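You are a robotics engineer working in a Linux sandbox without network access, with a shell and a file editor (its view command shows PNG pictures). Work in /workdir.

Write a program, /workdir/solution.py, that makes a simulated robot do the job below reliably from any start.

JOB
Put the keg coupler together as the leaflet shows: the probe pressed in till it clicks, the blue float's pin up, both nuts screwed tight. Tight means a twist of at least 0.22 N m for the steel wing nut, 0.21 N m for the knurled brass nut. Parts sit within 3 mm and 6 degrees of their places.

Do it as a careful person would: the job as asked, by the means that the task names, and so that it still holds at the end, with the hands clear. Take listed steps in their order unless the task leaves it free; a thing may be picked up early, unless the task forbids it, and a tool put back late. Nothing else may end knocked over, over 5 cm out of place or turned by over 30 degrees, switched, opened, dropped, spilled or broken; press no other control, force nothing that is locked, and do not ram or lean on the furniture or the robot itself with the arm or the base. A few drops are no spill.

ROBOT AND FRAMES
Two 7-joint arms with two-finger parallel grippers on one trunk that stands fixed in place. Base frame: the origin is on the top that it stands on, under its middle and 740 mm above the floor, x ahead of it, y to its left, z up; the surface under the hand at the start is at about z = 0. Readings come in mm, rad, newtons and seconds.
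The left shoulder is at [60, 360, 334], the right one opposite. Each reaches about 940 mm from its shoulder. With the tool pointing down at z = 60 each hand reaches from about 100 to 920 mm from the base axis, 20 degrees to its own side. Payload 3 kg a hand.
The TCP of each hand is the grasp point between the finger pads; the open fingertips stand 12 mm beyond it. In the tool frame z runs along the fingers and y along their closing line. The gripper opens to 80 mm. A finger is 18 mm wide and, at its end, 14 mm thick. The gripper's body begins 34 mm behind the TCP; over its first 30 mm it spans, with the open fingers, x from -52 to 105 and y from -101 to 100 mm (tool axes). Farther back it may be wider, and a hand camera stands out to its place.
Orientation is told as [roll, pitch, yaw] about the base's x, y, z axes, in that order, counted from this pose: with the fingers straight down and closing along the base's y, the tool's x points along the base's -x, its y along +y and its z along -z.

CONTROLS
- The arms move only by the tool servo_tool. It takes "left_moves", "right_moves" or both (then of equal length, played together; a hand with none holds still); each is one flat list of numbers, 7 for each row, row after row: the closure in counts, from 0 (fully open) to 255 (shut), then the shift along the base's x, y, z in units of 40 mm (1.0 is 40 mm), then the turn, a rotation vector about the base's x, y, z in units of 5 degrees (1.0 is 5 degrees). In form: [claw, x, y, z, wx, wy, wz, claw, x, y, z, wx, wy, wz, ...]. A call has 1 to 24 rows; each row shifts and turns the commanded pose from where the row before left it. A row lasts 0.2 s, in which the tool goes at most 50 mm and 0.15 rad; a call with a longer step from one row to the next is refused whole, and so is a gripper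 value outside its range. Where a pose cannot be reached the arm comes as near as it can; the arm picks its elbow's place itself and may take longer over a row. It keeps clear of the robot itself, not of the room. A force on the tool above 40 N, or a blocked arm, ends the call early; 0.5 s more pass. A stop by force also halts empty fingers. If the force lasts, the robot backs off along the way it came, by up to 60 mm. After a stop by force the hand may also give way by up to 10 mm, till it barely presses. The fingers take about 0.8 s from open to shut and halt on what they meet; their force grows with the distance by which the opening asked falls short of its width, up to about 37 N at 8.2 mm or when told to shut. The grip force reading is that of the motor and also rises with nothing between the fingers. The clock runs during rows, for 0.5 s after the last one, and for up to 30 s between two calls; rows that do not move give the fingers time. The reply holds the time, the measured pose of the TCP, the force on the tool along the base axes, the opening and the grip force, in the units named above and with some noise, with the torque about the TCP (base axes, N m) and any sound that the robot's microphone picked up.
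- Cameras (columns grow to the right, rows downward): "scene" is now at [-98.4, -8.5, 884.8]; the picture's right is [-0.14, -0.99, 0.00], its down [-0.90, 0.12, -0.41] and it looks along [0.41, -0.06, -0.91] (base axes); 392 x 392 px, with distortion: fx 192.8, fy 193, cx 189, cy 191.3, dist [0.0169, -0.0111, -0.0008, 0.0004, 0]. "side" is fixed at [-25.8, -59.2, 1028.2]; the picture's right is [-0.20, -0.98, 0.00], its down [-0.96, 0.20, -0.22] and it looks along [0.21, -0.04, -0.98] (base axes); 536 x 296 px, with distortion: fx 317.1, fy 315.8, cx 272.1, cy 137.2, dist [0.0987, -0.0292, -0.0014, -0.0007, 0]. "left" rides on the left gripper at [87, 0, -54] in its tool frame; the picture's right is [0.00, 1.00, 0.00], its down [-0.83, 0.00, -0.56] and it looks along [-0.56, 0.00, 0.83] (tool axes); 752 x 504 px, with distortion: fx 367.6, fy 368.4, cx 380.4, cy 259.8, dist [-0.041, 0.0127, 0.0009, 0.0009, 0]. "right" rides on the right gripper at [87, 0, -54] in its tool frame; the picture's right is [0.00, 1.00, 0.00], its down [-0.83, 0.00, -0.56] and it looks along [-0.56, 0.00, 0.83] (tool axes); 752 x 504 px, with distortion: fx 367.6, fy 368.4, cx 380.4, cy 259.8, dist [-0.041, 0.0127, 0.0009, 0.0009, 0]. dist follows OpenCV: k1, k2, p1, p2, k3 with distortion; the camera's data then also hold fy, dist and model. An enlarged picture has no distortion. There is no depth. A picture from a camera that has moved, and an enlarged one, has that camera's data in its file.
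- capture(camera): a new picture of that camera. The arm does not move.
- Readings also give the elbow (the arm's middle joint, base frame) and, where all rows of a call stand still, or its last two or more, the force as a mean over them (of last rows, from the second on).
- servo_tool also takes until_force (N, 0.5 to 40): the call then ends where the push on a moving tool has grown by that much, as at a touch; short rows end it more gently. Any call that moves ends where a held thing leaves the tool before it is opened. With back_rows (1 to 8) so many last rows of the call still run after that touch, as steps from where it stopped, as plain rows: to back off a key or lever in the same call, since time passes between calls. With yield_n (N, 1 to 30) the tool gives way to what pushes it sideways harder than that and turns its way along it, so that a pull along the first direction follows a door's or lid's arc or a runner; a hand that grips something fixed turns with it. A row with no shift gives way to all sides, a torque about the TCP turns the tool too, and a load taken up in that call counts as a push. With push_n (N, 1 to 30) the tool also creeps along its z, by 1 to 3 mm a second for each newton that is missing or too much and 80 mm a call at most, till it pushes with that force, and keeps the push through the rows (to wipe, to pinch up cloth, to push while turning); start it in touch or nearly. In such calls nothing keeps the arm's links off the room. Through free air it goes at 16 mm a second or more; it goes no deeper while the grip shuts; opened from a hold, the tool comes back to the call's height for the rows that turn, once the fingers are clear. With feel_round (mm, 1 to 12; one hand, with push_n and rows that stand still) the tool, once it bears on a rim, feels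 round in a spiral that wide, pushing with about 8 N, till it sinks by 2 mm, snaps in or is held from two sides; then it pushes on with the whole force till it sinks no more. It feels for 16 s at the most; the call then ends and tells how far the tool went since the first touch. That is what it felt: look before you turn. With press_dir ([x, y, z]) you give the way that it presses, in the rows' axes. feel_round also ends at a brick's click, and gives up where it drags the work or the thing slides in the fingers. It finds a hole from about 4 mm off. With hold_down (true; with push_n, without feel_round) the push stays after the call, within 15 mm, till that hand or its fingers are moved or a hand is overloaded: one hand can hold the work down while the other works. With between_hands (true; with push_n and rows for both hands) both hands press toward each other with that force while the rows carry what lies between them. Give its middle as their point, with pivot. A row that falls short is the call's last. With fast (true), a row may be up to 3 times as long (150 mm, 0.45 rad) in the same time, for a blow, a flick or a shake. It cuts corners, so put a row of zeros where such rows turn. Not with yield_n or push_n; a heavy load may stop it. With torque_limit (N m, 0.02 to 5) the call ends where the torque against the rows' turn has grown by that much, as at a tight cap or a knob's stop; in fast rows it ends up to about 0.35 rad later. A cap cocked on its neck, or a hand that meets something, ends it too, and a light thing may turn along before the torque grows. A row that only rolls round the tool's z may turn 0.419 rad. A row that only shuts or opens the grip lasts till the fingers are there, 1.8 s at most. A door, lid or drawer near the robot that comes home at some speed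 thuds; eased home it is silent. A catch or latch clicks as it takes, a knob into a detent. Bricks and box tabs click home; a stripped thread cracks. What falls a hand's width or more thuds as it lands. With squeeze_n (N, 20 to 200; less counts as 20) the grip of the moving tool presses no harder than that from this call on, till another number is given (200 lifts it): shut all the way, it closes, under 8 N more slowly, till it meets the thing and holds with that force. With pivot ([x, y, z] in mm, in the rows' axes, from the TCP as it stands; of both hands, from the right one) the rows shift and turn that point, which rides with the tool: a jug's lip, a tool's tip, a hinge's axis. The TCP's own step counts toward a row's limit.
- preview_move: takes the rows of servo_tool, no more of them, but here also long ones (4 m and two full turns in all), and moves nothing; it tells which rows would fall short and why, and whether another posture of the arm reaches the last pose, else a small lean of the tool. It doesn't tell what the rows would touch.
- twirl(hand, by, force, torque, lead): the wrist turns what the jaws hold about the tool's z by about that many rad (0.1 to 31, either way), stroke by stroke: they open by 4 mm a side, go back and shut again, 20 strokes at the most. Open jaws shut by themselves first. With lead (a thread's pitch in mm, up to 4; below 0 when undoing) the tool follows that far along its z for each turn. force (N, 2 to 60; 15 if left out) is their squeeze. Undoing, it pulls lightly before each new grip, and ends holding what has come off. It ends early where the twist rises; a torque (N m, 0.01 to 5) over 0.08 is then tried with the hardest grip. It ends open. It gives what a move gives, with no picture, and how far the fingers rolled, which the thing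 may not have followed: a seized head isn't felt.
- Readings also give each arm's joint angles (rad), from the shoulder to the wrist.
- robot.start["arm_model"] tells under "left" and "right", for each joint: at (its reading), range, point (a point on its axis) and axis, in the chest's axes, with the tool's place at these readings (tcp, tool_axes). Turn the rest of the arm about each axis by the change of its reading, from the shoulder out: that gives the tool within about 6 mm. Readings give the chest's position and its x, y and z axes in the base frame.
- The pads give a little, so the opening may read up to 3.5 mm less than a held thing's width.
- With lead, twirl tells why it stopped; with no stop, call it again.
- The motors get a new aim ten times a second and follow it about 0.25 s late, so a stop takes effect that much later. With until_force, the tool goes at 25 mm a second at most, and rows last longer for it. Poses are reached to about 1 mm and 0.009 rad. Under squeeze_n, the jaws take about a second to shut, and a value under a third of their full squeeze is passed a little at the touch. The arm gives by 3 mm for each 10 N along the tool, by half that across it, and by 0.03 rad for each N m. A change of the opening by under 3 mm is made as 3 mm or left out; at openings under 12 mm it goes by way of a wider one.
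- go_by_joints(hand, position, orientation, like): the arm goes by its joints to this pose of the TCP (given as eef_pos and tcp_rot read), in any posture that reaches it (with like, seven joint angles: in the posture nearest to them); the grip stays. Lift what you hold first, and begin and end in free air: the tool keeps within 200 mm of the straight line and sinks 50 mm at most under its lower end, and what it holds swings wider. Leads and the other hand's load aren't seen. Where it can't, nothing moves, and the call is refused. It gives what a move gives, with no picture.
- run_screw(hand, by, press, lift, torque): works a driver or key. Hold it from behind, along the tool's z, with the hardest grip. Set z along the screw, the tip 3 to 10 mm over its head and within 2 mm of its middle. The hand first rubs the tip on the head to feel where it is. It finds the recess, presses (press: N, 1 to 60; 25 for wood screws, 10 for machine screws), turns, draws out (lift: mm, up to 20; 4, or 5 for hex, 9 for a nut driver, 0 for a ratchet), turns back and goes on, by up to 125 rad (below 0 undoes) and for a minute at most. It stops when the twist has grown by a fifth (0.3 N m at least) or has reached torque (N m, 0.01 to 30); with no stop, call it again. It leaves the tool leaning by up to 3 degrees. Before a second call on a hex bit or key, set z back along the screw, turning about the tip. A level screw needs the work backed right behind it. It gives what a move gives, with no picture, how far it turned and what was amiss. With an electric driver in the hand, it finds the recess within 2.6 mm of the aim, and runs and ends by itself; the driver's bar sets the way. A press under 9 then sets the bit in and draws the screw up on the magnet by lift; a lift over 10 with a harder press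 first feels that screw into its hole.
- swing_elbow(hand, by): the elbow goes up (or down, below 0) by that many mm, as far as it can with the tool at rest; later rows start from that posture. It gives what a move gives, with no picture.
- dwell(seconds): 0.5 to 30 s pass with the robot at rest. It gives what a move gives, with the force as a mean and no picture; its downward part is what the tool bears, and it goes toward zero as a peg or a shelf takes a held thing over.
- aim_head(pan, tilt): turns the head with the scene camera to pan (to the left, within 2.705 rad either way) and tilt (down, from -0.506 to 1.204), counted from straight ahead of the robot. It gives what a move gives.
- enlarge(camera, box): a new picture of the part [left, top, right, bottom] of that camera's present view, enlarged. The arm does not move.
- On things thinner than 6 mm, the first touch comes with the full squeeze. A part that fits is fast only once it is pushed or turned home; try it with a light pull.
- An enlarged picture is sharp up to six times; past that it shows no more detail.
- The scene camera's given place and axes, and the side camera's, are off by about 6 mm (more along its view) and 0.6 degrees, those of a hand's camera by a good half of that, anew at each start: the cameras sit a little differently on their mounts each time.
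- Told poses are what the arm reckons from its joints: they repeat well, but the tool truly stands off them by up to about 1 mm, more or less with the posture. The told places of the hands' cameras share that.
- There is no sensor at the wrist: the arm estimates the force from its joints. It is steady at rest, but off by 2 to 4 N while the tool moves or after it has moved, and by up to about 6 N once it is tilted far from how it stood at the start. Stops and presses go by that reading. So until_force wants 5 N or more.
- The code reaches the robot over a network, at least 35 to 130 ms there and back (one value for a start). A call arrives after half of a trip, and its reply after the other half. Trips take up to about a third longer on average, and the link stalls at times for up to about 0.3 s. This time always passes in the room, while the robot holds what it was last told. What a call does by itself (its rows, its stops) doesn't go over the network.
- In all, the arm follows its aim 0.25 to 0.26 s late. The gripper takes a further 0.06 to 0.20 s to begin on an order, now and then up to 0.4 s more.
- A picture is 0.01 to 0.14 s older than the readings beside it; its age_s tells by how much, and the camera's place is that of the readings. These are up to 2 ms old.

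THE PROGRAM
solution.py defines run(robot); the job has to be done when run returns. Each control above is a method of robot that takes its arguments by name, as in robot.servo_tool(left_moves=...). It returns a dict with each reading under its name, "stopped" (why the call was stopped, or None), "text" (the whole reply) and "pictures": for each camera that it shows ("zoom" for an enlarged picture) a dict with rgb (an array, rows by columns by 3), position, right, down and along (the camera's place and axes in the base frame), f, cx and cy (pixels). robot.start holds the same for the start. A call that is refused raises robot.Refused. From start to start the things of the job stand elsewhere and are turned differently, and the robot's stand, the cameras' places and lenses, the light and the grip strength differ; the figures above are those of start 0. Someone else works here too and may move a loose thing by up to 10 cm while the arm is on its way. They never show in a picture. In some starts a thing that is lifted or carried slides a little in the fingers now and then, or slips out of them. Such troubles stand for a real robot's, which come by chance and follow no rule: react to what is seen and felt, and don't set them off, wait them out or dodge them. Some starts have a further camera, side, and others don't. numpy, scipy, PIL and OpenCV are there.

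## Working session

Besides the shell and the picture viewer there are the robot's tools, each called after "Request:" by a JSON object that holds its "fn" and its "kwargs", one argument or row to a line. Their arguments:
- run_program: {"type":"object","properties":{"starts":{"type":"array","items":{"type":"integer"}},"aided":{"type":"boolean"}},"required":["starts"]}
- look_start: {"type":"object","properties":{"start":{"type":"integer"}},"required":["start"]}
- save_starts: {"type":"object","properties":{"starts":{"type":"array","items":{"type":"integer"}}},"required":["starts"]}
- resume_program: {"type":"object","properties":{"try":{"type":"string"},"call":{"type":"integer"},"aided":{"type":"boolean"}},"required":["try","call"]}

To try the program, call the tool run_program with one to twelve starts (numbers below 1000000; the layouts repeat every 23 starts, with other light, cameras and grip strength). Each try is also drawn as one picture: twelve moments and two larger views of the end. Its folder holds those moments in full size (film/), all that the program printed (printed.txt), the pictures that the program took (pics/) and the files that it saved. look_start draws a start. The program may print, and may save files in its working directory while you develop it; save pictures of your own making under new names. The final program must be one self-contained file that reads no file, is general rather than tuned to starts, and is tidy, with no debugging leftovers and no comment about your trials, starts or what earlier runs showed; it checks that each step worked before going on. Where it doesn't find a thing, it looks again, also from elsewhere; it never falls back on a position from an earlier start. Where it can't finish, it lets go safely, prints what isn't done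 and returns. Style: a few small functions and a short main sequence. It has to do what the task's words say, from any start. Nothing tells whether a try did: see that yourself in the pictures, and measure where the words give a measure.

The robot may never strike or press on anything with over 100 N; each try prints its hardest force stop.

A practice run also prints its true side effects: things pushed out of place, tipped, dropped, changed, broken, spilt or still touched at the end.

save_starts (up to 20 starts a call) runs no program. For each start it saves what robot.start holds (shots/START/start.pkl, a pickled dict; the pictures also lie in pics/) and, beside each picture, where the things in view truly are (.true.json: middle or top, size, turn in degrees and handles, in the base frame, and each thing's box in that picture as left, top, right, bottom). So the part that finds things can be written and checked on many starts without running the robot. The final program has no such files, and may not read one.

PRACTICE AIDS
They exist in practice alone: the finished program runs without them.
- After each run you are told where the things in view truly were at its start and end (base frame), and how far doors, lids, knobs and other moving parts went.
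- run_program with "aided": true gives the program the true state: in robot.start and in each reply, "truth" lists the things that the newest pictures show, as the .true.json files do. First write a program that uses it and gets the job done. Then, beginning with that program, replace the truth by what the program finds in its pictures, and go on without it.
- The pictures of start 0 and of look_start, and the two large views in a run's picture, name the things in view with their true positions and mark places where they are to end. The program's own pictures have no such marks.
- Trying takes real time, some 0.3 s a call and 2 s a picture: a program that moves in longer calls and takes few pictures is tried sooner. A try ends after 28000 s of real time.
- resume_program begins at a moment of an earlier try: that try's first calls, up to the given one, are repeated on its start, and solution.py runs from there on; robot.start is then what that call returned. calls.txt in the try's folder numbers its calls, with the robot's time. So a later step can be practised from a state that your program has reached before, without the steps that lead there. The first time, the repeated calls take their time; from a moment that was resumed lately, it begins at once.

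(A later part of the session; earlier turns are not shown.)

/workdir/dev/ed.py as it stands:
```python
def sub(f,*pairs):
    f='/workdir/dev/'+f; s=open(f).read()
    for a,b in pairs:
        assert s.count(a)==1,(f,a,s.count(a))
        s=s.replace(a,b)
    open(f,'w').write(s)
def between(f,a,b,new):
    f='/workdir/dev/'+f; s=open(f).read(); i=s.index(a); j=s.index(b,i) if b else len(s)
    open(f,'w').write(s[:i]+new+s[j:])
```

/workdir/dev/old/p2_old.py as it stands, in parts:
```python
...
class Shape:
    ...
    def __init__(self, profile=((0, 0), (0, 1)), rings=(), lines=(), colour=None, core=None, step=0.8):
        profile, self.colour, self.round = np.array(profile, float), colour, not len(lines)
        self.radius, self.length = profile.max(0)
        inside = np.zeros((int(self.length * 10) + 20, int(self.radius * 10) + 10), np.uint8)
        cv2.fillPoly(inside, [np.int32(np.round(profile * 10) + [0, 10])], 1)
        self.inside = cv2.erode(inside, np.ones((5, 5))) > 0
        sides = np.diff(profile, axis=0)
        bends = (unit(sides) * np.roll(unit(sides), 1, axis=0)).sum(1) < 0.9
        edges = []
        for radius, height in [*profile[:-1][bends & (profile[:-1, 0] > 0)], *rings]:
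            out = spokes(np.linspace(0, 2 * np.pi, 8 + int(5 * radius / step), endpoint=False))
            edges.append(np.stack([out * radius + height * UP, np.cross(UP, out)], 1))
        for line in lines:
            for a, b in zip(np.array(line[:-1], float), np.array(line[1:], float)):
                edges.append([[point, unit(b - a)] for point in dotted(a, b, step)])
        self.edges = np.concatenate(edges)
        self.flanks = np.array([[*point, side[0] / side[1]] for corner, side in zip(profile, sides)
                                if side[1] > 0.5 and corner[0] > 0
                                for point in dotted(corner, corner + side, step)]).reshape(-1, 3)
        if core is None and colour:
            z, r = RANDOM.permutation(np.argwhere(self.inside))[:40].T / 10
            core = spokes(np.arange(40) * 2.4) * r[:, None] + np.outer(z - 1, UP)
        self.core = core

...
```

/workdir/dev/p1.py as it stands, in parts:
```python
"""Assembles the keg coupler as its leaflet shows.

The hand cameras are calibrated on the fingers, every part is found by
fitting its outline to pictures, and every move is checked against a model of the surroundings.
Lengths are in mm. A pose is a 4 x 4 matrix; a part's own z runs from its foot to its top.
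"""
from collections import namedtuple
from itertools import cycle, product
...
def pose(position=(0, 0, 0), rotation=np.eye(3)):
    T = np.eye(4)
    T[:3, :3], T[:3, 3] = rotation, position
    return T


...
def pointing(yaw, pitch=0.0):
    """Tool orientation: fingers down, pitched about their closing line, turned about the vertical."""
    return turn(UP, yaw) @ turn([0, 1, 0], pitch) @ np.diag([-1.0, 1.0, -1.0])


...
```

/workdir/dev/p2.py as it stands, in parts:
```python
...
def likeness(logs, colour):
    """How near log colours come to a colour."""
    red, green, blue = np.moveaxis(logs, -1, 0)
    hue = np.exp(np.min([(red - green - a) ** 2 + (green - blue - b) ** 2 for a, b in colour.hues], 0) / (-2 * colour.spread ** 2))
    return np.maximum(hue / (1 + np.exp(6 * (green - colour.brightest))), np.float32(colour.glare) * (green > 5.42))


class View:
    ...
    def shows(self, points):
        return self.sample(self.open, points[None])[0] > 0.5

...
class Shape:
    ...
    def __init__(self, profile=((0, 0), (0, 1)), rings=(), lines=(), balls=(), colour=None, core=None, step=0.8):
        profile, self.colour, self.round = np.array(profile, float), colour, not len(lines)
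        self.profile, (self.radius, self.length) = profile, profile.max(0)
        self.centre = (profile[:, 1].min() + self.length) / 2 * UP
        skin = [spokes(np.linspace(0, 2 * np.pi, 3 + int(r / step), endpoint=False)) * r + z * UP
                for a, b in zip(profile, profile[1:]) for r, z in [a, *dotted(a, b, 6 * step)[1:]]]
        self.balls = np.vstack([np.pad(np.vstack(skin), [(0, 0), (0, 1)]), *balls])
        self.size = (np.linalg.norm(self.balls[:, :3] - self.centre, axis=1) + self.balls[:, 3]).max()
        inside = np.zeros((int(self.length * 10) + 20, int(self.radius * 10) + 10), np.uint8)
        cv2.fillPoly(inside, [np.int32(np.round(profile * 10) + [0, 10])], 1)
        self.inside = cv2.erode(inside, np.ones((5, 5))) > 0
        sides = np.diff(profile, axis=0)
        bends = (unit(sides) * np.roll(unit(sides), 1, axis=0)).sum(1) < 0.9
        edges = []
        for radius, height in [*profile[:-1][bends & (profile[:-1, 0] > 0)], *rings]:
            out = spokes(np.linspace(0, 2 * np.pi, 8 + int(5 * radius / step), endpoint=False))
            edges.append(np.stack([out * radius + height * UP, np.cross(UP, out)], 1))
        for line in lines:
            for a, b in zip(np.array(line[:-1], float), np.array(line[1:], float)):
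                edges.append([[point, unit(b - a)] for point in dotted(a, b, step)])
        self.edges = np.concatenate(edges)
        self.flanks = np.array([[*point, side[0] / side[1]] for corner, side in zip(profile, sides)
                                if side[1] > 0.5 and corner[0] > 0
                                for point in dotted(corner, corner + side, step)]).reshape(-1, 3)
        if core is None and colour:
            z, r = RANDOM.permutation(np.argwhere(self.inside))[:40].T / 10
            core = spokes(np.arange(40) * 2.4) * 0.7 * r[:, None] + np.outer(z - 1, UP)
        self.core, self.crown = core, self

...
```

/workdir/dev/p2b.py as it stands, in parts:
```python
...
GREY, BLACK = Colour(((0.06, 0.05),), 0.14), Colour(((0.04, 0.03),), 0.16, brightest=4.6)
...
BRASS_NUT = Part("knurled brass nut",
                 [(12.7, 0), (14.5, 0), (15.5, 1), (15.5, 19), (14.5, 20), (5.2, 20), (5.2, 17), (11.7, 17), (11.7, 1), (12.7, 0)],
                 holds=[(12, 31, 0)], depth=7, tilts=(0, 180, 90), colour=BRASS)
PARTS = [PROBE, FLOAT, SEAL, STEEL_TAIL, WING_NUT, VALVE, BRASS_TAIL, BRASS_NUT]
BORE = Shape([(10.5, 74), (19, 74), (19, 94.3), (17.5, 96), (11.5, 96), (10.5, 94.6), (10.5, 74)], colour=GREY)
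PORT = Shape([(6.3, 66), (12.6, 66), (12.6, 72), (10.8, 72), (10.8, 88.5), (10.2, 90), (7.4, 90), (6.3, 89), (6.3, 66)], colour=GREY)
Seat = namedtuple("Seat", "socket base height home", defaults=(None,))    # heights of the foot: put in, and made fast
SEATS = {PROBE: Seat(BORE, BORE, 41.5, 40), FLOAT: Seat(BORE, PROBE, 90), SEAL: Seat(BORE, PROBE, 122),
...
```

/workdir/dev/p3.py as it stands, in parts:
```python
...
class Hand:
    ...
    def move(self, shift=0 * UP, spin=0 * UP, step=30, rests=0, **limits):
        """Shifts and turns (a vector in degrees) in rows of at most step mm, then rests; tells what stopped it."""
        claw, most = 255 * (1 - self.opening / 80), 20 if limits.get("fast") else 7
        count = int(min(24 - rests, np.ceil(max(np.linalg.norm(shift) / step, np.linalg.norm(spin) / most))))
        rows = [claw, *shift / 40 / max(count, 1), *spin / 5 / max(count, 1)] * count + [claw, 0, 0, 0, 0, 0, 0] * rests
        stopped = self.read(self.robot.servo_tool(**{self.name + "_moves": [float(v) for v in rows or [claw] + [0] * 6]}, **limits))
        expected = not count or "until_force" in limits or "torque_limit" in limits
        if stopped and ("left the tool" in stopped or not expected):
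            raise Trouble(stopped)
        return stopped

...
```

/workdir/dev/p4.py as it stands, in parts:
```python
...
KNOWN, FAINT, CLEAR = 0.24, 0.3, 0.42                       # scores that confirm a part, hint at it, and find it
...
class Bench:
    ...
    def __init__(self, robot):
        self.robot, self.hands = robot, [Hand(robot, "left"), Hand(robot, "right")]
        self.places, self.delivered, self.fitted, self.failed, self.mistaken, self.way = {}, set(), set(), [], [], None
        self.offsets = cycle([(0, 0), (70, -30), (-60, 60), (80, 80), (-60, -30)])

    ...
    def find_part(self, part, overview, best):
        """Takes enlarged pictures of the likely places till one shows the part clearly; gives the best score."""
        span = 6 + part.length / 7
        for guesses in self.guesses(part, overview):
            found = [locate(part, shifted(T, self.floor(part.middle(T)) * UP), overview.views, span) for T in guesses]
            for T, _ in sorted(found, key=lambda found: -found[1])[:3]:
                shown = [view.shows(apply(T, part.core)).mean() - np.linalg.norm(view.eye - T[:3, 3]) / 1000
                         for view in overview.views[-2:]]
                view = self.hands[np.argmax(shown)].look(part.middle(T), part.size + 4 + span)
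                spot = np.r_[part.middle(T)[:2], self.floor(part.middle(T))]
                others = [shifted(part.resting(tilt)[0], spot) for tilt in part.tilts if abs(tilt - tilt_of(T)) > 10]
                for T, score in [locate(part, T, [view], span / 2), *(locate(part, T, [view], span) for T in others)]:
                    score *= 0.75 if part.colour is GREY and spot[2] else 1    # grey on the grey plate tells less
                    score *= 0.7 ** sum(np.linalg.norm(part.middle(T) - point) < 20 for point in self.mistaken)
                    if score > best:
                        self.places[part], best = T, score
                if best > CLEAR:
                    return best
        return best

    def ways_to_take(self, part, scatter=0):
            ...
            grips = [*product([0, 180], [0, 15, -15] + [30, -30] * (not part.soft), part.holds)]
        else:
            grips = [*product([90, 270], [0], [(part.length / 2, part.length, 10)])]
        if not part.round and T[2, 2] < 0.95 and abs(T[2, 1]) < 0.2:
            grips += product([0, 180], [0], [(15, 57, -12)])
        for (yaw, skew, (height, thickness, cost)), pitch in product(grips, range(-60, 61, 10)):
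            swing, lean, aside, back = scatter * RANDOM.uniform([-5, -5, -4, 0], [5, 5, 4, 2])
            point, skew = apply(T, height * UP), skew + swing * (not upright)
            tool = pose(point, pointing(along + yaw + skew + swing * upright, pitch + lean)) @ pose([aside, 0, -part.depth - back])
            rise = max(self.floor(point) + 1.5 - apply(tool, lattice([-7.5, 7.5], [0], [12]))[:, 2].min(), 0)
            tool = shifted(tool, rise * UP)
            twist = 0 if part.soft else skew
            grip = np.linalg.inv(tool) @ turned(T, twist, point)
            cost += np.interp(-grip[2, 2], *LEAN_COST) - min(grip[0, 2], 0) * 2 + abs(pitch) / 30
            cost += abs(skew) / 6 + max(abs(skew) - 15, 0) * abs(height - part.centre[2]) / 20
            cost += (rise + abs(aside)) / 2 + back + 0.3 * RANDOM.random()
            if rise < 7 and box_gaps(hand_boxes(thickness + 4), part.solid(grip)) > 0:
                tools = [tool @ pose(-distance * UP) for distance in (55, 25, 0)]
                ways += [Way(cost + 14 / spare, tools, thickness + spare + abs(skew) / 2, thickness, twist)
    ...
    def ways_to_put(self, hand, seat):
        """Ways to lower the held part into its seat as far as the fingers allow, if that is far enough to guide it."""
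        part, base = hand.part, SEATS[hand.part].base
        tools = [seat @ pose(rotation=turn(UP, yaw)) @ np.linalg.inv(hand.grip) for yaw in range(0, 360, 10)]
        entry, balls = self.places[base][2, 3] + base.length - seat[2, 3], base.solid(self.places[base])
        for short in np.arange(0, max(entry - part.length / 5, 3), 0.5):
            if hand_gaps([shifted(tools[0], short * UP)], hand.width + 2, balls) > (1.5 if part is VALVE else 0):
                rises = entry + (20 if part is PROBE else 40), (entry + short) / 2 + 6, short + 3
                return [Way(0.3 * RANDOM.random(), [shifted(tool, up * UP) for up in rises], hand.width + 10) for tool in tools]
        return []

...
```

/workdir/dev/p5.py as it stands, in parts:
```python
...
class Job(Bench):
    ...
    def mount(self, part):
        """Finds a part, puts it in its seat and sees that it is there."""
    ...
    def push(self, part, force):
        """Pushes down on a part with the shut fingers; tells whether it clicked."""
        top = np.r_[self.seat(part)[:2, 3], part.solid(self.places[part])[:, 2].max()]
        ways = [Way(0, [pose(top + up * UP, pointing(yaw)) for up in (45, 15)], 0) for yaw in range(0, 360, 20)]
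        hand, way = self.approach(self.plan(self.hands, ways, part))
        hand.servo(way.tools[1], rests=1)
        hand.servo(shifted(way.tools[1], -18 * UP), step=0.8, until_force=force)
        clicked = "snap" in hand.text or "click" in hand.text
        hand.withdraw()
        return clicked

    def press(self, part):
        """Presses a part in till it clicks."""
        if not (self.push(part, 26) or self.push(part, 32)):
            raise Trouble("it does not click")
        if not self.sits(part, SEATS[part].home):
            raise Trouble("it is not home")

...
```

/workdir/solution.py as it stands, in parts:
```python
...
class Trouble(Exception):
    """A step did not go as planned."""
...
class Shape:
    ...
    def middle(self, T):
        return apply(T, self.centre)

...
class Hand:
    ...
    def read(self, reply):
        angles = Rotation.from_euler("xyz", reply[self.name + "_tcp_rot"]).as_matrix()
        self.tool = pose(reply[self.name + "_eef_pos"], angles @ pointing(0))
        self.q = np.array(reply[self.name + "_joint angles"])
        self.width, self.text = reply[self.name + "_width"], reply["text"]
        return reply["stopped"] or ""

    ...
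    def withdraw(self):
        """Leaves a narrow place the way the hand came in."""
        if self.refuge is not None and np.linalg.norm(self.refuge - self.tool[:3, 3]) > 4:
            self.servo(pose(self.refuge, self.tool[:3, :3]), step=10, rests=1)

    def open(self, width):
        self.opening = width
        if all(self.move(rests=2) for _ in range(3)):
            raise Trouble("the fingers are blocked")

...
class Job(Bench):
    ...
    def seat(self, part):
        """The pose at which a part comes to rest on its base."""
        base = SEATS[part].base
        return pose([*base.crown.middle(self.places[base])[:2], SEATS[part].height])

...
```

```bash
cd /workdir/runs; grep -v -E "POSTURE" 038_start141/notes.txt | awk -F'[ c\\]]' '$3>=90 && $3<=210' | grep -v find_part | cut -c1-200; grep -v -E "POSTURE" 038_start141/notes.txt | awk -F'[ c\\]]' '$3>=447 && $3<=490' | grep -v find_part | cut -c1-200; echo; for r in 03[4678]*; do a=$(grep -h "insert SEAL" $r/notes.txt | cut -d' ' -f5-8,10- | tail -1); b=$(grep -h "grip SEAL" $r/notes.txt | tail -1| cut -d' ' -f6- | cut -c1-40);  echo "$r $a $b ns$(grep -c 'NOT SEATED SEAL' $r/notes.txt) n$(grep -c 'grip SEAL' $r/notes.txt)"; done
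```

```text
[24 c93] insert PROBE entry 96.0 depth 41.5 off [0.2 0.5] foot 41.5 calls 8
[26 c106] sits fit PROBE.crown [329.9 -50.3  42.3][0. 0. 1.] d[0. 0. 0.] v2 0.52 p0.85 err[-0.1 -1.3  1.3] tilt0
[26 c106] STEP press PROBE t 181.9
[26 c108] plan push L 0.03 [330.  -50.5 141.3][ 0.  0. -1.] w 0 t 0
[26 c113] EVENT move<push<press heard: snap
[28 c121] sits fit PROBE.crown [329.4 -50.4  41.2][ 0.01 -0.    1.  ] d[0.  0.  0.1] v2 0.5 p0.85 err[-0.4 -0.5  1.2] tilt0
[28 c121] STEP mount FLOAT t 204.9
[28 c123] plan take L 2.99 [213.9 -25.5  20.8][ 0.  0. -1.] w 25.4 t 0.0
[30 c131] take loc FLOAT [214.3 -26.4   1.2][0. 0. 1.] d[ 0.4 -0.9  1.4] v2 0.48 p0.63 err[ 0.3 -0.4  1.2] tilt0
[31 c138] grip FLOAT L [ 0.   0.1 21.6][-0.01  0.   -1.  ] d[0.2 0.6 0.3] bias -0.65 w 10.0 [0.3, 0.19] err[-0.1 -0.2  1.2] tilt1
[31 c138] plan put L 4.88 [329.6 -50.6 140.6][ 0.01 -0.   -1.  ] w 20.0 t 0
[33 c150] check_base fit PROBE.crown [330.1 -50.6  41.3][-0.  0.  1.] d[0.2 0.1 0.1] v2 0.45 p0.87 err[ 0.  -0.5  1.3] tilt0
[34 c151] grip FLOAT L [ 0.   0.1 21.6][-0.01 -0.   -1.  ] d[-0.  0. -0.] bias -0.55 w 10.0 [0.35, 0.35] err[ 0.  -0.5  1. ] tilt1
[34 c155] insert FLOAT entry 125.34 depth 116.0 off [-0.2 -0.1] foot 115.47 calls 4
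[36 c164] float 0.59
[36 c164] STEP mount SEAL t 261.6
[36 c166] plan take R 1.85 [277.3 130.2  40.3][ 0.  0. -1.] w 32.0 t 0
[38 c179] take loc SEAL [275.7 131.7  25.6][0. 0. 1.] d[-1.6  1.5 -0.6] v2 0.4 p0.96 err[-0.3  0.7  0.1] tilt0
[39 c186] grip SEAL R [-0.3 -0.1 12.9][-0.02  0.03 -1.  ] d[-0.7  0.4 -0.9] bias 0.45 w 17.6 [0.52, 0.52] err[-0.8  0.1  0.4] tilt2
[39 c186] plan lay R 1.37 [420.4 140.1  13.7][ 0.  0. -1.] w 31.6 t 0
[39 c203] plan take R 1.19 [420.3 140.1  14.5][ 0.  0. -1.] w 32.0 t 0
[41 c210] take loc SEAL [421.1 140.3   0.7][-0.01 -0.02  1.  ] d[0.7 0.1 0.3] v2 0.46 p0.96 err[0.  0.3 0.2] tilt0
[96 c447] grip SEAL R [-0.2 -0.1 13.4][-0.02  0.04 -1.  ] d[-0.7  0.  -0.9] bias 0.38 w 16.4 [0.5, 0.5] err[0.1 0.8 0. ] tilt2
[96 c447] plan put R 5.23 [329.9 -51.1 140.9][-0.01  0.04 -1.  ] w 26.4 t 0
[98 c464] check_base fit PROBE.crown [330.1 -49.8  40.3][0. 0. 1.] d[ 0.3  0.8 -1. ] v2 0.46 p0.75 err[0.2 0.3 0.3] tilt0
[99 c465] grip SEAL R [-0.2 -0.1 13.4][-0.02  0.04 -1.  ] d[-0. -0. -0.] bias 0.41 w 16.4 [0.49, 0.49] err[ 1.1  0.7 -0.1] tilt1
[99 c469] insert SEAL entry 124.32 depth 124.5 off [0.3 0.1] foot 124.27 calls 4
[101 c483] sits fit SEAL [330.3 -50.4 123. ][-0.04 -0.03  1.  ] d[-0.   0.   0.2] v2 0.52 p0.96 err[ 0.3 -0.5  1.5] tilt0
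[101 c483] STEP mount STEEL_TAIL t 693.8
[101 c485] plan take L 2.79 [ 285.3 -308.    54.1][ 0.  0. -1.] w 24.0 t 0.0

034_start1  [-0.4  0.1 13.6][-0.02 -0.01 -1.  ] d[-0 ns1 n1
034_start11 entry 124.76 depth 124.0 [0.2 0.3] foot 123.21 calls 4 [-0.6  0.1 13.5][-0.03 -0.02 -1.  ] d[-0 ns0 n4
034_start14 entry 124.31 depth 123.5 [0.2 0.1] foot 123.08 calls 4 [-0.1  0.1 13.6][-0.01 -0.02 -1.  ] d[-0 ns0 n2
034_start15 entry 124.87 depth 124.0 [0.2 0.2] foot 124.04 calls 4 [-0.6  0.1 13.2][-0.02 -0.01 -1.  ] d[-0 ns0 n2
034_start16 entry 123.99 depth 122.5 [-0.1  0.3] foot 122.51 calls 4 [-0.7 -0.1 13.8][-0.02 -0.   -1.  ] d[-0 ns0 n2
034_start17 entry 123.8 depth 124.0 [-0.3  0.2] foot 123.54 calls 4 [-0.3 -0.2 13.1][-0.03  0.06 -1.  ] d[-0 ns0 n2
034_start18 entry 124.69 depth 124.0 [0.3 0.1] foot 124.26 calls 4 [-0.5  0.  13.4][-0.03  0.02 -1.  ] d[ 0 ns0 n2
034_start19 entry 124.73 depth 124.5 [0.3 0.3] foot 124.51 calls 4 [-0.9 -0.2 13.7][ 0.15  0.11 -0.98] d[ 0 ns0 n2
034_start20 entry 125.29 depth 124.5 [0.1 0.3] foot 124.5 calls 4 [-1.  -0.1 12.8][-0.03  0.02 -1.  ] d[-0 ns0 n2
034_start21 entry 124.56 depth 124.5 [-0.  -0.4] foot 123.65 calls 4 [-0.4  0.1 13.2][-0.03 -0.03 -1.  ] d[ 0 ns0 n2
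034_start22 entry 124.05 depth 123.5 [-0.4 -0. ] foot 123.44 calls 4 [-0.1  0.  13.1][-0.02 -0.02 -1.  ] d[ 0 ns1 n2
034_start3 entry 125.24 depth 122.5 [0.3 0.6] foot 123.18 calls 4 [ 0.1 -0.2 13.9][-0.02  0.   -1.  ] d[0. ns0 n2
036_start115 entry 125.11 depth 124.0 [0.1 0. ] foot 122.91 calls 4 [-0.2 -0.1 14. ][-0.03  0.04 -1.  ] d[-0 ns0 n4
036_start116 entry 124.77 depth 123.5 [0.2 0.1] foot 123.07 calls 4 [-0.8  0.  13.7][-0.03 -0.03 -1.  ] d[0. ns0 n2
036_start117 entry 124.19 depth 122.5 [0.5 0.3] foot 122.48 calls 4 [-0.3 -0.1 14.3][-0.02  0.02 -1.  ] d[-0 ns0 n2
036_start118 entry 125.29 depth 124.0 [0.3 0.6] foot 123.67 calls 4 [-0.6 -0.1 13.7][-0.02  0.03 -1.  ] d[0. ns1 n4
036_start119 entry 124.63 depth 123.0 [ 0.2 -0.2] foot 122.84 calls 4 [-0.1  0.1 13.9][-0.03 -0.   -1.  ] d[ 0 ns0 n3
036_start120 entry 124.39 depth 124.0 [-0.2 -0.2] foot 123.25 calls 4 [ 0.5 -0.  14.3][-0.02 -0.   -1.  ] d[ 0 ns0 n2
036_start121 entry 124.55 depth 124.0 [ 0.4 -0.1] foot 123.69 calls 4 [-0.9 -0.1 13.3][-0.02  0.02 -1.  ] d[0. ns0 n2
036_start122 entry 124.7 depth 123.5 [-0.2  0.5] foot 123.07 calls 4 [-0.6  0.1 13.4][-0.01  0.   -1.  ] d[ 0 ns0 n2
036_start123 entry 124.74 depth 124.0 [-0.3  0.1] foot 123.91 calls 4 [-0.4 -0.3 13.6][-0.02  0.08 -1.  ] d[-0 ns0 n2
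036_start124 entry 124.79 depth 124.0 [0.1 0.2] foot 123.9 calls 4 [ 0.1 -0.2 13.2][-0.03  0.05 -1.  ] d[0. ns0 n2
036_start125 entry 124.74 depth 123.5 [0.3 0.2] foot 122.75 calls 4 [-0.6 -0.2 14.1][-0.02  0.02 -1.  ] d[-0 ns0 n2
036_start126 entry 124.68 depth 124.5 [ 0.2 -0.3] foot 123.61 calls 4 [ 0.1  0.3 13.7][-0.02 -0.07 -1.  ] d[-0 ns0 n2
037_start127 entry 124.83 depth 124.5 [-0.1  0.1] foot 124.08 calls 4 [-0.5 -0.2 13.2][-0.01  0.04 -1.  ] d[-0 ns1 n4
037_start128 entry 125.19 depth 124.5 [0.1 0.3] foot 123.91 calls 4 [-0.7 -0.3 13.3][-0.02  0.05 -1.  ] d[-0 ns1 n2
037_start129 entry 125.19 depth 124.0 [0.3 0.4] foot 123.69 calls 4 [-0.4 -0.2 13.1][-0.02  0.05 -1.  ] d[-0 ns0 n2
037_start130 entry 124.98 depth 124.0 [0.4 0.1] foot 123.89 calls 4 [-0.4 -0.  12.9][-0.03  0.01 -1.  ] d[0. ns0 n2
037_start131 entry 124.7 depth 124.5 [0.1 0.1] foot 124.51 calls 4 [-1.4  0.1 12.8][-0.02 -0.08 -1.  ] d[-0 ns1 n2
037_start132 entry 124.61 depth 124.0 [-0.1  0.2] foot 123.59 calls 4 [-0.2  0.2 13.4][-0.02 -0.04 -1.  ] d[ 0 ns0 n2
037_start133 entry 124.25 depth 124.0 [-0.2  0.8] foot 123.17 calls 4 [-0.3  0.  13.1][-0.02  0.01 -1.  ] d[0. ns0 n3
037_start134 entry 125.03 depth 123.5 [0.3 0.2] foot 123.15 calls 4 [-0.5  0.2 14.3][ 0.14 -0.02 -0.99] d[0. ns0 n2
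037_start135 entry 124.38 depth 123.0 [-0.2 -0.1] foot 122.17 calls 4 [-0.1 -0.1 14.2][-0.02  0.01 -1.  ] d[ 0 ns0 n2
037_start136 entry 124.56 depth 123.5 [0.3 0.5] foot 123.57 calls 4 [ 0.3  0.1 13.3][-0.02 -0.02 -1.  ] d[0. ns0 n2
037_start137 entry 124.44 depth 124.0 [ 0.3 -0.5] foot 122.85 calls 4 [-1.7  0.1 14.1][-0.01 -0.01 -1.  ] d[0. ns1 n3
037_start138  [-1.1 -0.1 14.7][-0.02 -0.   -1.  ] d[-0 ns14 n1
038_start139 entry 123.72 depth 124.0 [0.1 0.4] foot 123.85 calls 4 [-1.   0.2 12.8][-0.02 -0.07 -1.  ] d[-0 ns0 n2
038_start140 entry 124.38 depth 123.5 [ 0.4 -0.2] foot 123.35 calls 4 [ 0.3  0.3 13.9][-0.01 -0.08 -1.  ] d[ 0 ns0 n2
038_start141 entry 124.32 depth 124.5 [0.3 0.1] foot 124.27 calls 4 [-0.2 -0.1 13.4][-0.02  0.04 -1.  ] d[-0 ns0 n9
038_start142 entry 124.24 depth 124.0 [-0.   0.8] foot 124.41 calls 4 [-1.2  0.1 13.1][-0.02 -0.08 -1.  ] d[-0 ns1 n2
038_start143 entry 125.05 depth 124.5 [ 0.3 -0.5] foot 123.79 calls 4 [-0.2 -0.1 13.4][-0.02  0.02 -1.  ] d[ 0 ns0 n4
038_start144 entry 124.77 depth 124.5 [ 0.5 -1.1] foot 124.65 calls 4 [-1.5 -0.2 12.7][-0.01  0.07 -1.  ] d[0. ns0 n2
038_start145 entry 124.87 depth 123.5 [0.4 0.5] foot 122.77 calls 4 [ 0.1 -0.1 13.9][-0.03  0.   -1.  ] d[0. ns0 n2
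038_start146 entry 124.07 depth 124.5 [-0.   0.6] foot 124.95 calls 4 [-0.8  0.4 13.1][-0.02 -0.17 -0.99] d[-0 ns1 n2
038_start147 entry 124.54 depth 123.5 [0.5 0.2] foot 123.61 calls 4 [-0.3  0.2 13.4][-0.02 -0.05 -1.  ] d[-0 ns0 n2
038_start148 entry 124.96 depth 124.5 [0.2 0. ] foot 124.21 calls 4 [-0.4 -0.2 13. ][-0.02  0.06 -1.  ] d[-0 ns1 n2
038_start149 entry 125.06 depth 123.0 [0.3 0.5] foot 123.61 calls 4 [-0.3 -0.  14.3][-0.02 -0.01 -1.  ] d[0. ns1 n2
038_start150 entry 124.75 depth 123.0 [0.2 0.8] foot 123.47 calls 4 [-0.2  0.  14. ][-0.02 -0.01 -1.  ] d[0. ns1 n2
```

```bash
cd /workdir/runs; grep -v -E "POSTURE" 038_start139/notes.txt | awk -F'[ c\\]]' '$3>=30 && $3<=330' | grep -v find_part | cut -c1-200; grep -E "insert<put" 038_start139/moves.txt | head -16 | cut -c1-150; for r in 03[4678]*; do grep -B2 "TROUBLE it does not go in" $r/notes.txt | grep -E "grip" | sed "s/^/$r /" | cut -c1-200; done
```

```text
[18 c38] find_sockets loc PORT [ 329.8 -109.9    0.9][0. 0. 1.] d[-0.7  0.4  1.4] v2 0.58 p0.86 
[20 c45] find_sockets loc BORE [330.1 -50.    0.6][0. 0. 1.] d[-0.5  0.3  1.1] v2 0.56 p0.77 
[20 c45] plan take R 46.7 [145.6 235.5  15.8][ 0.03  0.36 -0.93] w 44.29 t 34.58
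[21 c55] EVENT move<examine<take right hand out of reach, approached as far as the arm can: row 4 (row 4: the arm would meet the robot's body; short by 0.0 mm and 0.087 rad)
[22 c57] take loc PROBE [124.7 212.3  10.2][0.64 0.76 0.07] d[ 0.  -1.2  0.2] v2 0.56 p0.83 err[ 0.6 -0.6  0.1] tilt86
[23 c64] grip PROBE R [29.  -0.  -6.3][-0.95  0.    0.31] d[-0.3 -1.4 -0.5] bias 0.01 w 19.2 [0.5, 0.36] err[ 0.9 -1.6  0.8] tilt86
[23 c64] plan lay R 3.03 [ 309.7 -228.1   16. ][-0.27  0.23 -0.93] w 33.2 t 0
[23 c99] plan take L 9.3 [ 276.7 -200.    18.4][ 0.  0. -1.] w 43.5 t -15.0
[25 c111] take loc PROBE [ 335.2 -240.2   10.4][-0.72  0.69  0.07] d[ 4.3  8.6 -0.5] v2 0.66 p0.87 err[-0.2 -0.3  0.2] tilt86
[25 c111] plan take L 8.48 [ 282.4 -190.    18.3][ 0.  0. -1.] w 43.5 t -15.0
[27 c119] take loc PROBE [ 335.6 -240.2   10.2][-0.72  0.69  0.07] d[ 0.4 -0.  -0.2] v2 0.65 p0.86 err[ 0.2 -0.3  0. ] tilt86
[28 c126] grip PROBE L [-71.4   1.   12.6][ 0.99 -0.01 -0.15] d[0.5 0.2 1. ] bias 6.81 w 21.6 [0.3, 0.52] err[-1.5  4.4 -0.5] tilt86
[28 c126] plan put L 6.24 [328.8 -49.2 117. ][ 0.85 -0.5  -0.15] w 31.6 t 0
[29 c158] grip PROBE L [-67.3   0.5  25. ][ 0.95 -0.01 -0.32] d[ 2.4 -0.2  5.2] bias 6.81 w 21.6 [0.36, 0.46] err[ 6.  -4.2  5.5] tilt5
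[29 c158] plan put L 2.75 [328.3 -50.6 116.2][ 0.89  0.31 -0.32] w 31.6 t 0
[30 c175] grip PROBE L [-67.4  -0.2  24.6][ 0.95  0.   -0.31] d[ 0.  -0.3  0. ] bias 8.86 w 21.6 [0.35, 0.44] err[7.8 2.  4.4] tilt15
[30 c216] TROUBLE it does not go in
[30 c216] insert PROBE entry 96.0 depth 41.5 off [1.2 2.2] foot 102.29 calls 41
[30 c216] RETRY mount PROBE t 313.4
[30 c218] plan lay L 1.29 [469.5 239.9  17.6][-0.26  0.   -0.97] w 35.6 t 0
[30 c251] plan take L 4.27 [471.5 240.1  19. ][-0.17  0.   -0.98] w 36.0 t 0.0
[32 c258] take loc PROBE [389.8 243.7  11.9][1.   0.02 0.05] d[-8.3  4.3 -0.2] v2 0.27 p0.82 err[5.7 0.4 1.1] tilt86
[32 c258] plan take L 4.39 [463.2 245.   18.7][-0.17 -0.   -0.98] w 36.0 t 0.0
[34 c265] take loc PROBE [384.5 243.1  10.5][1.   0.03 0.07] d[-5.4 -0.1 -0.5] v2 0.65 p0.81 err[0.3 0.3 0.6] tilt86
[34 c265] plan take L 4.36 [458.3 245.3  18.7][-0.34 -0.01 -0.94] w 36.0 t 0.0
[36 c272] take loc PROBE [384.6 242.9  10.3][1.   0.03 0.08] d[ 0.1 -0.2 -0.1] v2 0.62 p0.79 err[0.5 0.1 0.5] tilt86
[37 c279] grip PROBE L [-63.   -0.   43.9][ 0.85 -0.   -0.53] d[ 1.1 -0.2  6.2] bias 0 w 21.6 [0.51, 0.57] err[ 0.1 -0.1 -4.9] tilt86
[37 c279] plan put L 1.6 [332.5 -52.8 121.1][-0.54  0.65 -0.53] w 31.6 t 0
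c176 264 r3.1 move<insert<put l [328.5, -50.4, 179.9] w21.6 g27.7 F[-0.1, -0.4, 4.2] Mz0.18 
c177 265 r1.2 move<insert<put l [328.1, -50.2, 173.3] w21.6 g28.0 F[-0.4, 1.0, 3.1] Mz0.08 
c178 266 r1.1 move<insert<put l [328.5, -51.5, 172.9] w21.6 g27.1 F[0.7, 2.1, 12.7] Mz0.14 
c179 268 r1.7 move<insert<put l [328.6, -51.4, 172.8] w21.6 g27.4 F[-0.8, -1.4, 2.5] Mz0.26 stopped in row 4 (left hand): the force on the tool change
c180 268 r0.7 move<insert<put l [327.8, -51.6, 175.3] w21.6 g27.5 F[0.9, -1.2, 3.5] Mz0.25 
c181 270 r1.2 move<insert<put l [328.7, -49.7, 175.0] w21.6 g27.9 F[0.1, 0.3, 2.7] Mz0.09 
c182 272 r1.9 move<insert<put l [328.8, -49.8, 172.8] w21.6 g27.4 F[-0.6, 0.4, 4.2] Mz0.02 stopped in row 7 (left hand): the force on the tool changed
c183 272 r0.8 move<insert<put l [328.9, -49.5, 174.9] w21.6 g27.7 F[0.1, 0.0, 1.8] Mz0.06 
c184 273 r1.0 move<insert<put l [326.7, -52.4, 175.4] w21.6 g26.9 F[0.5, 0.0, 2.7] Mz0.12 
c185 275 r2.0 move<insert<put l [327.9, -52.1, 172.9] w21.6 g27.9 F[-0.8, 0.1, 3.4] Mz0.09 stopped in row 6 (left hand): the force on the tool changed
c186 276 r0.8 move<insert<put l [327.0, -51.9, 175.1] w21.6 g27.6 F[-0.8, -1.6, 3.1] Mz0.2 
c187 277 r1.2 move<insert<put l [327.4, -49.9, 175.4] w21.6 g27.2 F[-0.4, -1.4, 2.7] Mz0.26 
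c188 279 r1.8 move<insert<put l [327.8, -49.8, 172.8] w21.6 g27.5 F[1.0, -0.1, 4.2] Mz0.18 stopped in row 6 (left hand): the force on the tool changed
c189 280 r0.7 move<insert<put l [327.8, -49.8, 175.1] w21.6 g28.1 F[1.4, 0.5, 2.5] Mz0.14 
c190 280 r1.1 move<insert<put l [329.0, -51.7, 175.6] w21.6 g27.5 F[0.4, 0.1, 3.8] Mz0.07 
c191 282 r2.4 move<insert<put l [328.8, -51.9, 172.8] w21.6 g27.5 F[0.0, -0.6, 4.8] Mz0.19 stopped in row 7 (left hand): the force on the tool changed
034_start22 [27 c95] grip PROBE R [-72.5  -0.1   9. ][ 1.   -0.   -0.09] d[-0.2  0.3 -0.4] bias -1.0 w 21.6 [0.41, 0.42] err[-1.3  0.5  3.3] tilt1
037_start128 [24 c66] grip PROBE L [-72.9  -0.1   8.5][ 1.    0.   -0.07] d[-0.   0.  -0.1] bias -0.06 w 21.4 [0.65, 0.65] err[-0.9 -0.3 -0. ] tilt0
037_start133 [26 c72] grip PROBE R [49.7  0.  59.6][-0.58  0.   -0.81] d[2.1 0.4 0.3] bias 5.88 w 21.4 [0.22, 0.42] err[ 5.7 -1.   2. ] tilt0
037_start135 [76 c429] grip VALVE L [-15.6   0.1  17.6][ 0.87  0.   -0.5 ] d[0. 0. 0.] bias -2.0 w 18.4 [0.43, 0.44] err[ 0.2 -0.1 -0.2] tilt5
037_start138 [36 c106] grip PROBE L [76.9 -0.4 30.4][-0.95  0.01 -0.32] d[0.6 0.5 0.4] bias 2.33 w 21.7 [0.58, 0.58] err[ 0.7 -3.2 -0.6] tilt4
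038_start139 [30 c175] grip PROBE L [-67.4  -0.2  24.6][ 0.95  0.   -0.31] d[ 0.  -0.3  0. ] bias 8.86 w 21.6 [0.35, 0.44] err[7.8 2.  4.4] tilt15
```

```bash
cd /workdir/dev; cat > /tmp/e1.py <<'EOF'
exec(open('/workdir/dev/ed.py').read())
sub('p4.py',
("""                    score *= 0.7 ** sum(np.linalg.norm(part.middle(T) - point) < 20 for point in self.mistaken)
""","""                    mistakes = sum(np.linalg.norm(part.middle(T) - point) < 20 for point in self.mistaken)
                    score = FAINT + (score - FAINT) * 0.3 ** mistakes
"""),
("max(entry - part.length / 5, 3)","max(entry - part.length / 5, 4)"),
("""        self.places, self.delivered, self.fitted, self.failed, self.mistaken, self.way = {}, set(), set(), [], [], None
""","""        self.places, self.delivered, self.fitted, self.clicked = {}, set(), set(), False
        self.way, self.failed, self.mistaken = None, [], []
"""))
sub('p5.py',
('''"""Pushes down on a part with the shut fingers; tells whether it clicked."""''','''"""Pushes down on a part with the shut fingers, and listens for a click."""'''),
("""        clicked = "snap" in hand.text or "click" in hand.text
        hand.withdraw()
        return clicked
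""","""        self.clicked |= "snap" in hand.text or "click" in hand.text
        hand.withdraw()
"""),
('''        """Presses a part in till it clicks."""
        if not (self.push(part, 26) or self.push(part, 32)):
            raise Trouble("it does not click")
''','''        """Presses a part in till it clicks, and sees that it is home."""
        if part not in self.places:
            self.mount(part)
        for force in (26, 32):
            if not self.clicked:
                self.push(part, force)
        if not self.clicked:
            raise Trouble("it does not click")
'''))
EOF
python3 /tmp/e1.py; ./mk; awk '{ if (length($0)>130) print FILENAME": "FNR": "length($0) }' ../solution.py; wc ../solution.py; python3 - <<'EOF'
import re,ast
s=open('/workdir/solution.py').read(); t=ast.parse(s)
names=[n.name for n in ast.walk(t) if isinstance(n,(ast.FunctionDef,ast.ClassDef))]+[x.id for n in t.body if isinstance(n,ast.Assign) for g in n.targets for x in ast.walk(g) if isinstance(x,ast.Name)]
print([n for n in names if len(re.findall(r'\b'+n+r'\b',s))<2])
print(sorted([(n.end_lineno-n.lineno+1,n.name) for n in ast.walk(t) if isinstance(n,ast.FunctionDef)])[::-1][:12])
attrs=set(re.findall(r'self\.(\w+)',s)); print([a for a in attrs if len(re.findall(r'\.'+a+r'\b',s))<2 and a not in names])
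EOF
grep -n "#" ../solution.py | grep -v -- "-----" | cut -c1-170
```

```text
../solution.py: 113: 131
../solution.py: 432: 131
../solution.py: 436: 133
../solution.py: 599: 132
../solution.py: 932: 131
 1307  9170 72861 ../solution.py
['run']
[(33, 'wind'), (33, 'route'), (32, 'ways_to_take'), (28, 'take'), (28, '__init__'), (25, 'fit'), (23, 'check_grip'), (22, 'guesses'), (21, 'travel'), (21, 'survey'), (21, 'plan'), (21, 'insert')]
['profile']
98:# Hues as logs of red over green and of green over blue, their spread, the most green, and how much a white glint counts.
350:BRASS = Colour(((0.25, 0.65), (0.47, 0.88)), 0.2, glare=0.6)    # the second hue is where it mirrors the wood
409:FLOAT.crown = Shape([(0, 29), (6.3, 29), (6.3, 31), (0, 31)], colour=BLUE)    # the probe's mouth, blue once the float is in
437:Seat = namedtuple("Seat", "socket base height home", defaults=(None,))    # heights of the foot: put in, and made fast
459:HAND_BOXES = np.array([                       # low and high corners in the tool frame
460:    [[-21, -103, -135], [21, 103, -34]],      # body
461:    [[-52, -17, -85], [-21, 17, -45]],        # box on its back
462:    [[70, -16, -84], [108, 16, -47]],         # camera
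463:    [[21, -6, -100], [70, 6, -72]],           # camera arm
464:    [[-45, -45, -290], [45, 45, -98]],        # wrist
471:PITCH = 1.81                                  # of both threads
740:OUTLOOKS = (40, 150, 60), (300, 300, 34), (430, 140, 25)    # the point looked at, and the hand's pitch
741:KNOWN, FAINT, CLEAR = 0.24, 0.3, 0.42                       # scores that confirm a part, hint at it, and find it
742:LEAN_COST = [-1, -0.6, -0.05, 0.05, 0.95, 1], [40, 14, 10, 3, 2, 0]    # by the cosine of the angle between fingers and part
904:                    score *= 0.75 if part.colour is GREY and spot[2] else 1    # grey on the grey plate tells less
1019:SEATED = np.diag([1.5, 1.5, 1.5, 0.05, 0.05, 0.05])         # how far a fitted part's pose may be off
1159:            self.places[part], seen = T, score > (KNOWN if part.radius > 12 else FAINT)    # small outlines fit by chance
```

```bash
cd /workdir/dev; grep -n "\.profile" *.py | grep -v old | cut -c1-120; for n in 113 432 436 599 932; do sed -n ${n}p ../solution.py; done; cat > /tmp/e1.py <<'EOF'
exec(open('/workdir/dev/ed.py').read())
sub('p2.py',
("self.profile, (self.radius, self.length) = profile, profile.max(0)","self.radius, self.length = profile.max(0)"),
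("""    hue = np.exp(np.min([(red - green - a) ** 2 + (green - blue - b) ** 2 for a, b in colour.hues], 0) / (-2 * colour.spread ** 2))
""","""    apart = np.min([(red - green - a) ** 2 + (green - blue - b) ** 2 for a, b in colour.hues], 0)
    hue = np.exp(apart / (-2 * colour.spread ** 2))
"""))
sub('p2b.py',
("(11.7, 17), (11.7, 1), (12.7, 0)],\n","(11.7, 17), (11.7, 1),\n                  (12.7, 0)],\n"),
("(6.3, 89), (6.3, 66)], colour=GREY)","(6.3, 89), (6.3, 66)],\n             colour=GREY)"))
sub('p3.py',
("""        stopped = self.read(self.robot.servo_tool(**{self.name + "_moves": [float(v) for v in rows or [claw] + [0] * 6]}, **limits))
""","""        moves = {self.name + "_moves": [float(v) for v in rows or [claw, 0, 0, 0, 0, 0, 0]]}
        stopped = self.read(self.robot.servo_tool(**moves, **limits))
"""))
sub('p4.py',
("""            tool = pose(point, pointing(along + yaw + skew + swing * upright, pitch + lean)) @ pose([aside, 0, -part.depth - back])
""","""            tool = pose(point, pointing(along + yaw + skew + swing * upright, pitch + lean))
            tool = tool @ pose([aside, 0, -part.depth - back])
"""))
between('p1.py','"""Assembles','from collections','''"""Assembles the keg coupler as its leaflet shows.

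The hand cameras are calibrated on the fingers, every part is found by fitting its outline to pictures, and every
move is checked against a model of the surroundings. Each part is measured again in the fingers and in its seat.
Lengths are in mm. A pose is a 4 x 4 matrix; a part's own z runs from its foot to its top.
"""
''')
EOF
python3 /tmp/e1.py; ./mk; cp ../solution.py old/solution_v1.py; sed -n '/^def run/,$p' ../solution.py; grep -n -i -E "truth|pickle|open\(['\"]|/workdir" ../solution.py
```

```text
p2.py:71:        self.profile, (self.radius, self.length) = profile, profile.max(0)
    hue = np.exp(np.min([(red - green - a) ** 2 + (green - blue - b) ** 2 for a, b in colour.hues], 0) / (-2 * colour.spread ** 2))
                 [(12.7, 0), (14.5, 0), (15.5, 1), (15.5, 19), (14.5, 20), (5.2, 20), (5.2, 17), (11.7, 17), (11.7, 1), (12.7, 0)],
PORT = Shape([(6.3, 66), (12.6, 66), (12.6, 72), (10.8, 72), (10.8, 88.5), (10.2, 90), (7.4, 90), (6.3, 89), (6.3, 66)], colour=GREY)
        stopped = self.read(self.robot.servo_tool(**{self.name + "_moves": [float(v) for v in rows or [claw] + [0] * 6]}, **limits))
            tool = pose(point, pointing(along + yaw + skew + swing * upright, pitch + lean)) @ pose([aside, 0, -part.depth - back])
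def run(robot):
    job = Job(robot)
    steps = [(job.mount, PROBE), (job.press, PROBE), (job.mount, FLOAT), (job.mount, SEAL), (job.mount, STEEL_TAIL),
             (job.mount, WING_NUT), (job.tighten, WING_NUT), (job.mount, VALVE), (job.mount, BRASS_TAIL),
             (job.mount, BRASS_NUT), (job.tighten, BRASS_NUT)]
    job.attempt(job.prepare)
    while steps and job.attempt(*steps[0]):
        del steps[0]
    job.attempt(job.finish)
    print("Not done: " + ", ".join(step.__name__ + " " + part.name for step, part in steps) if steps else "Done.")
```

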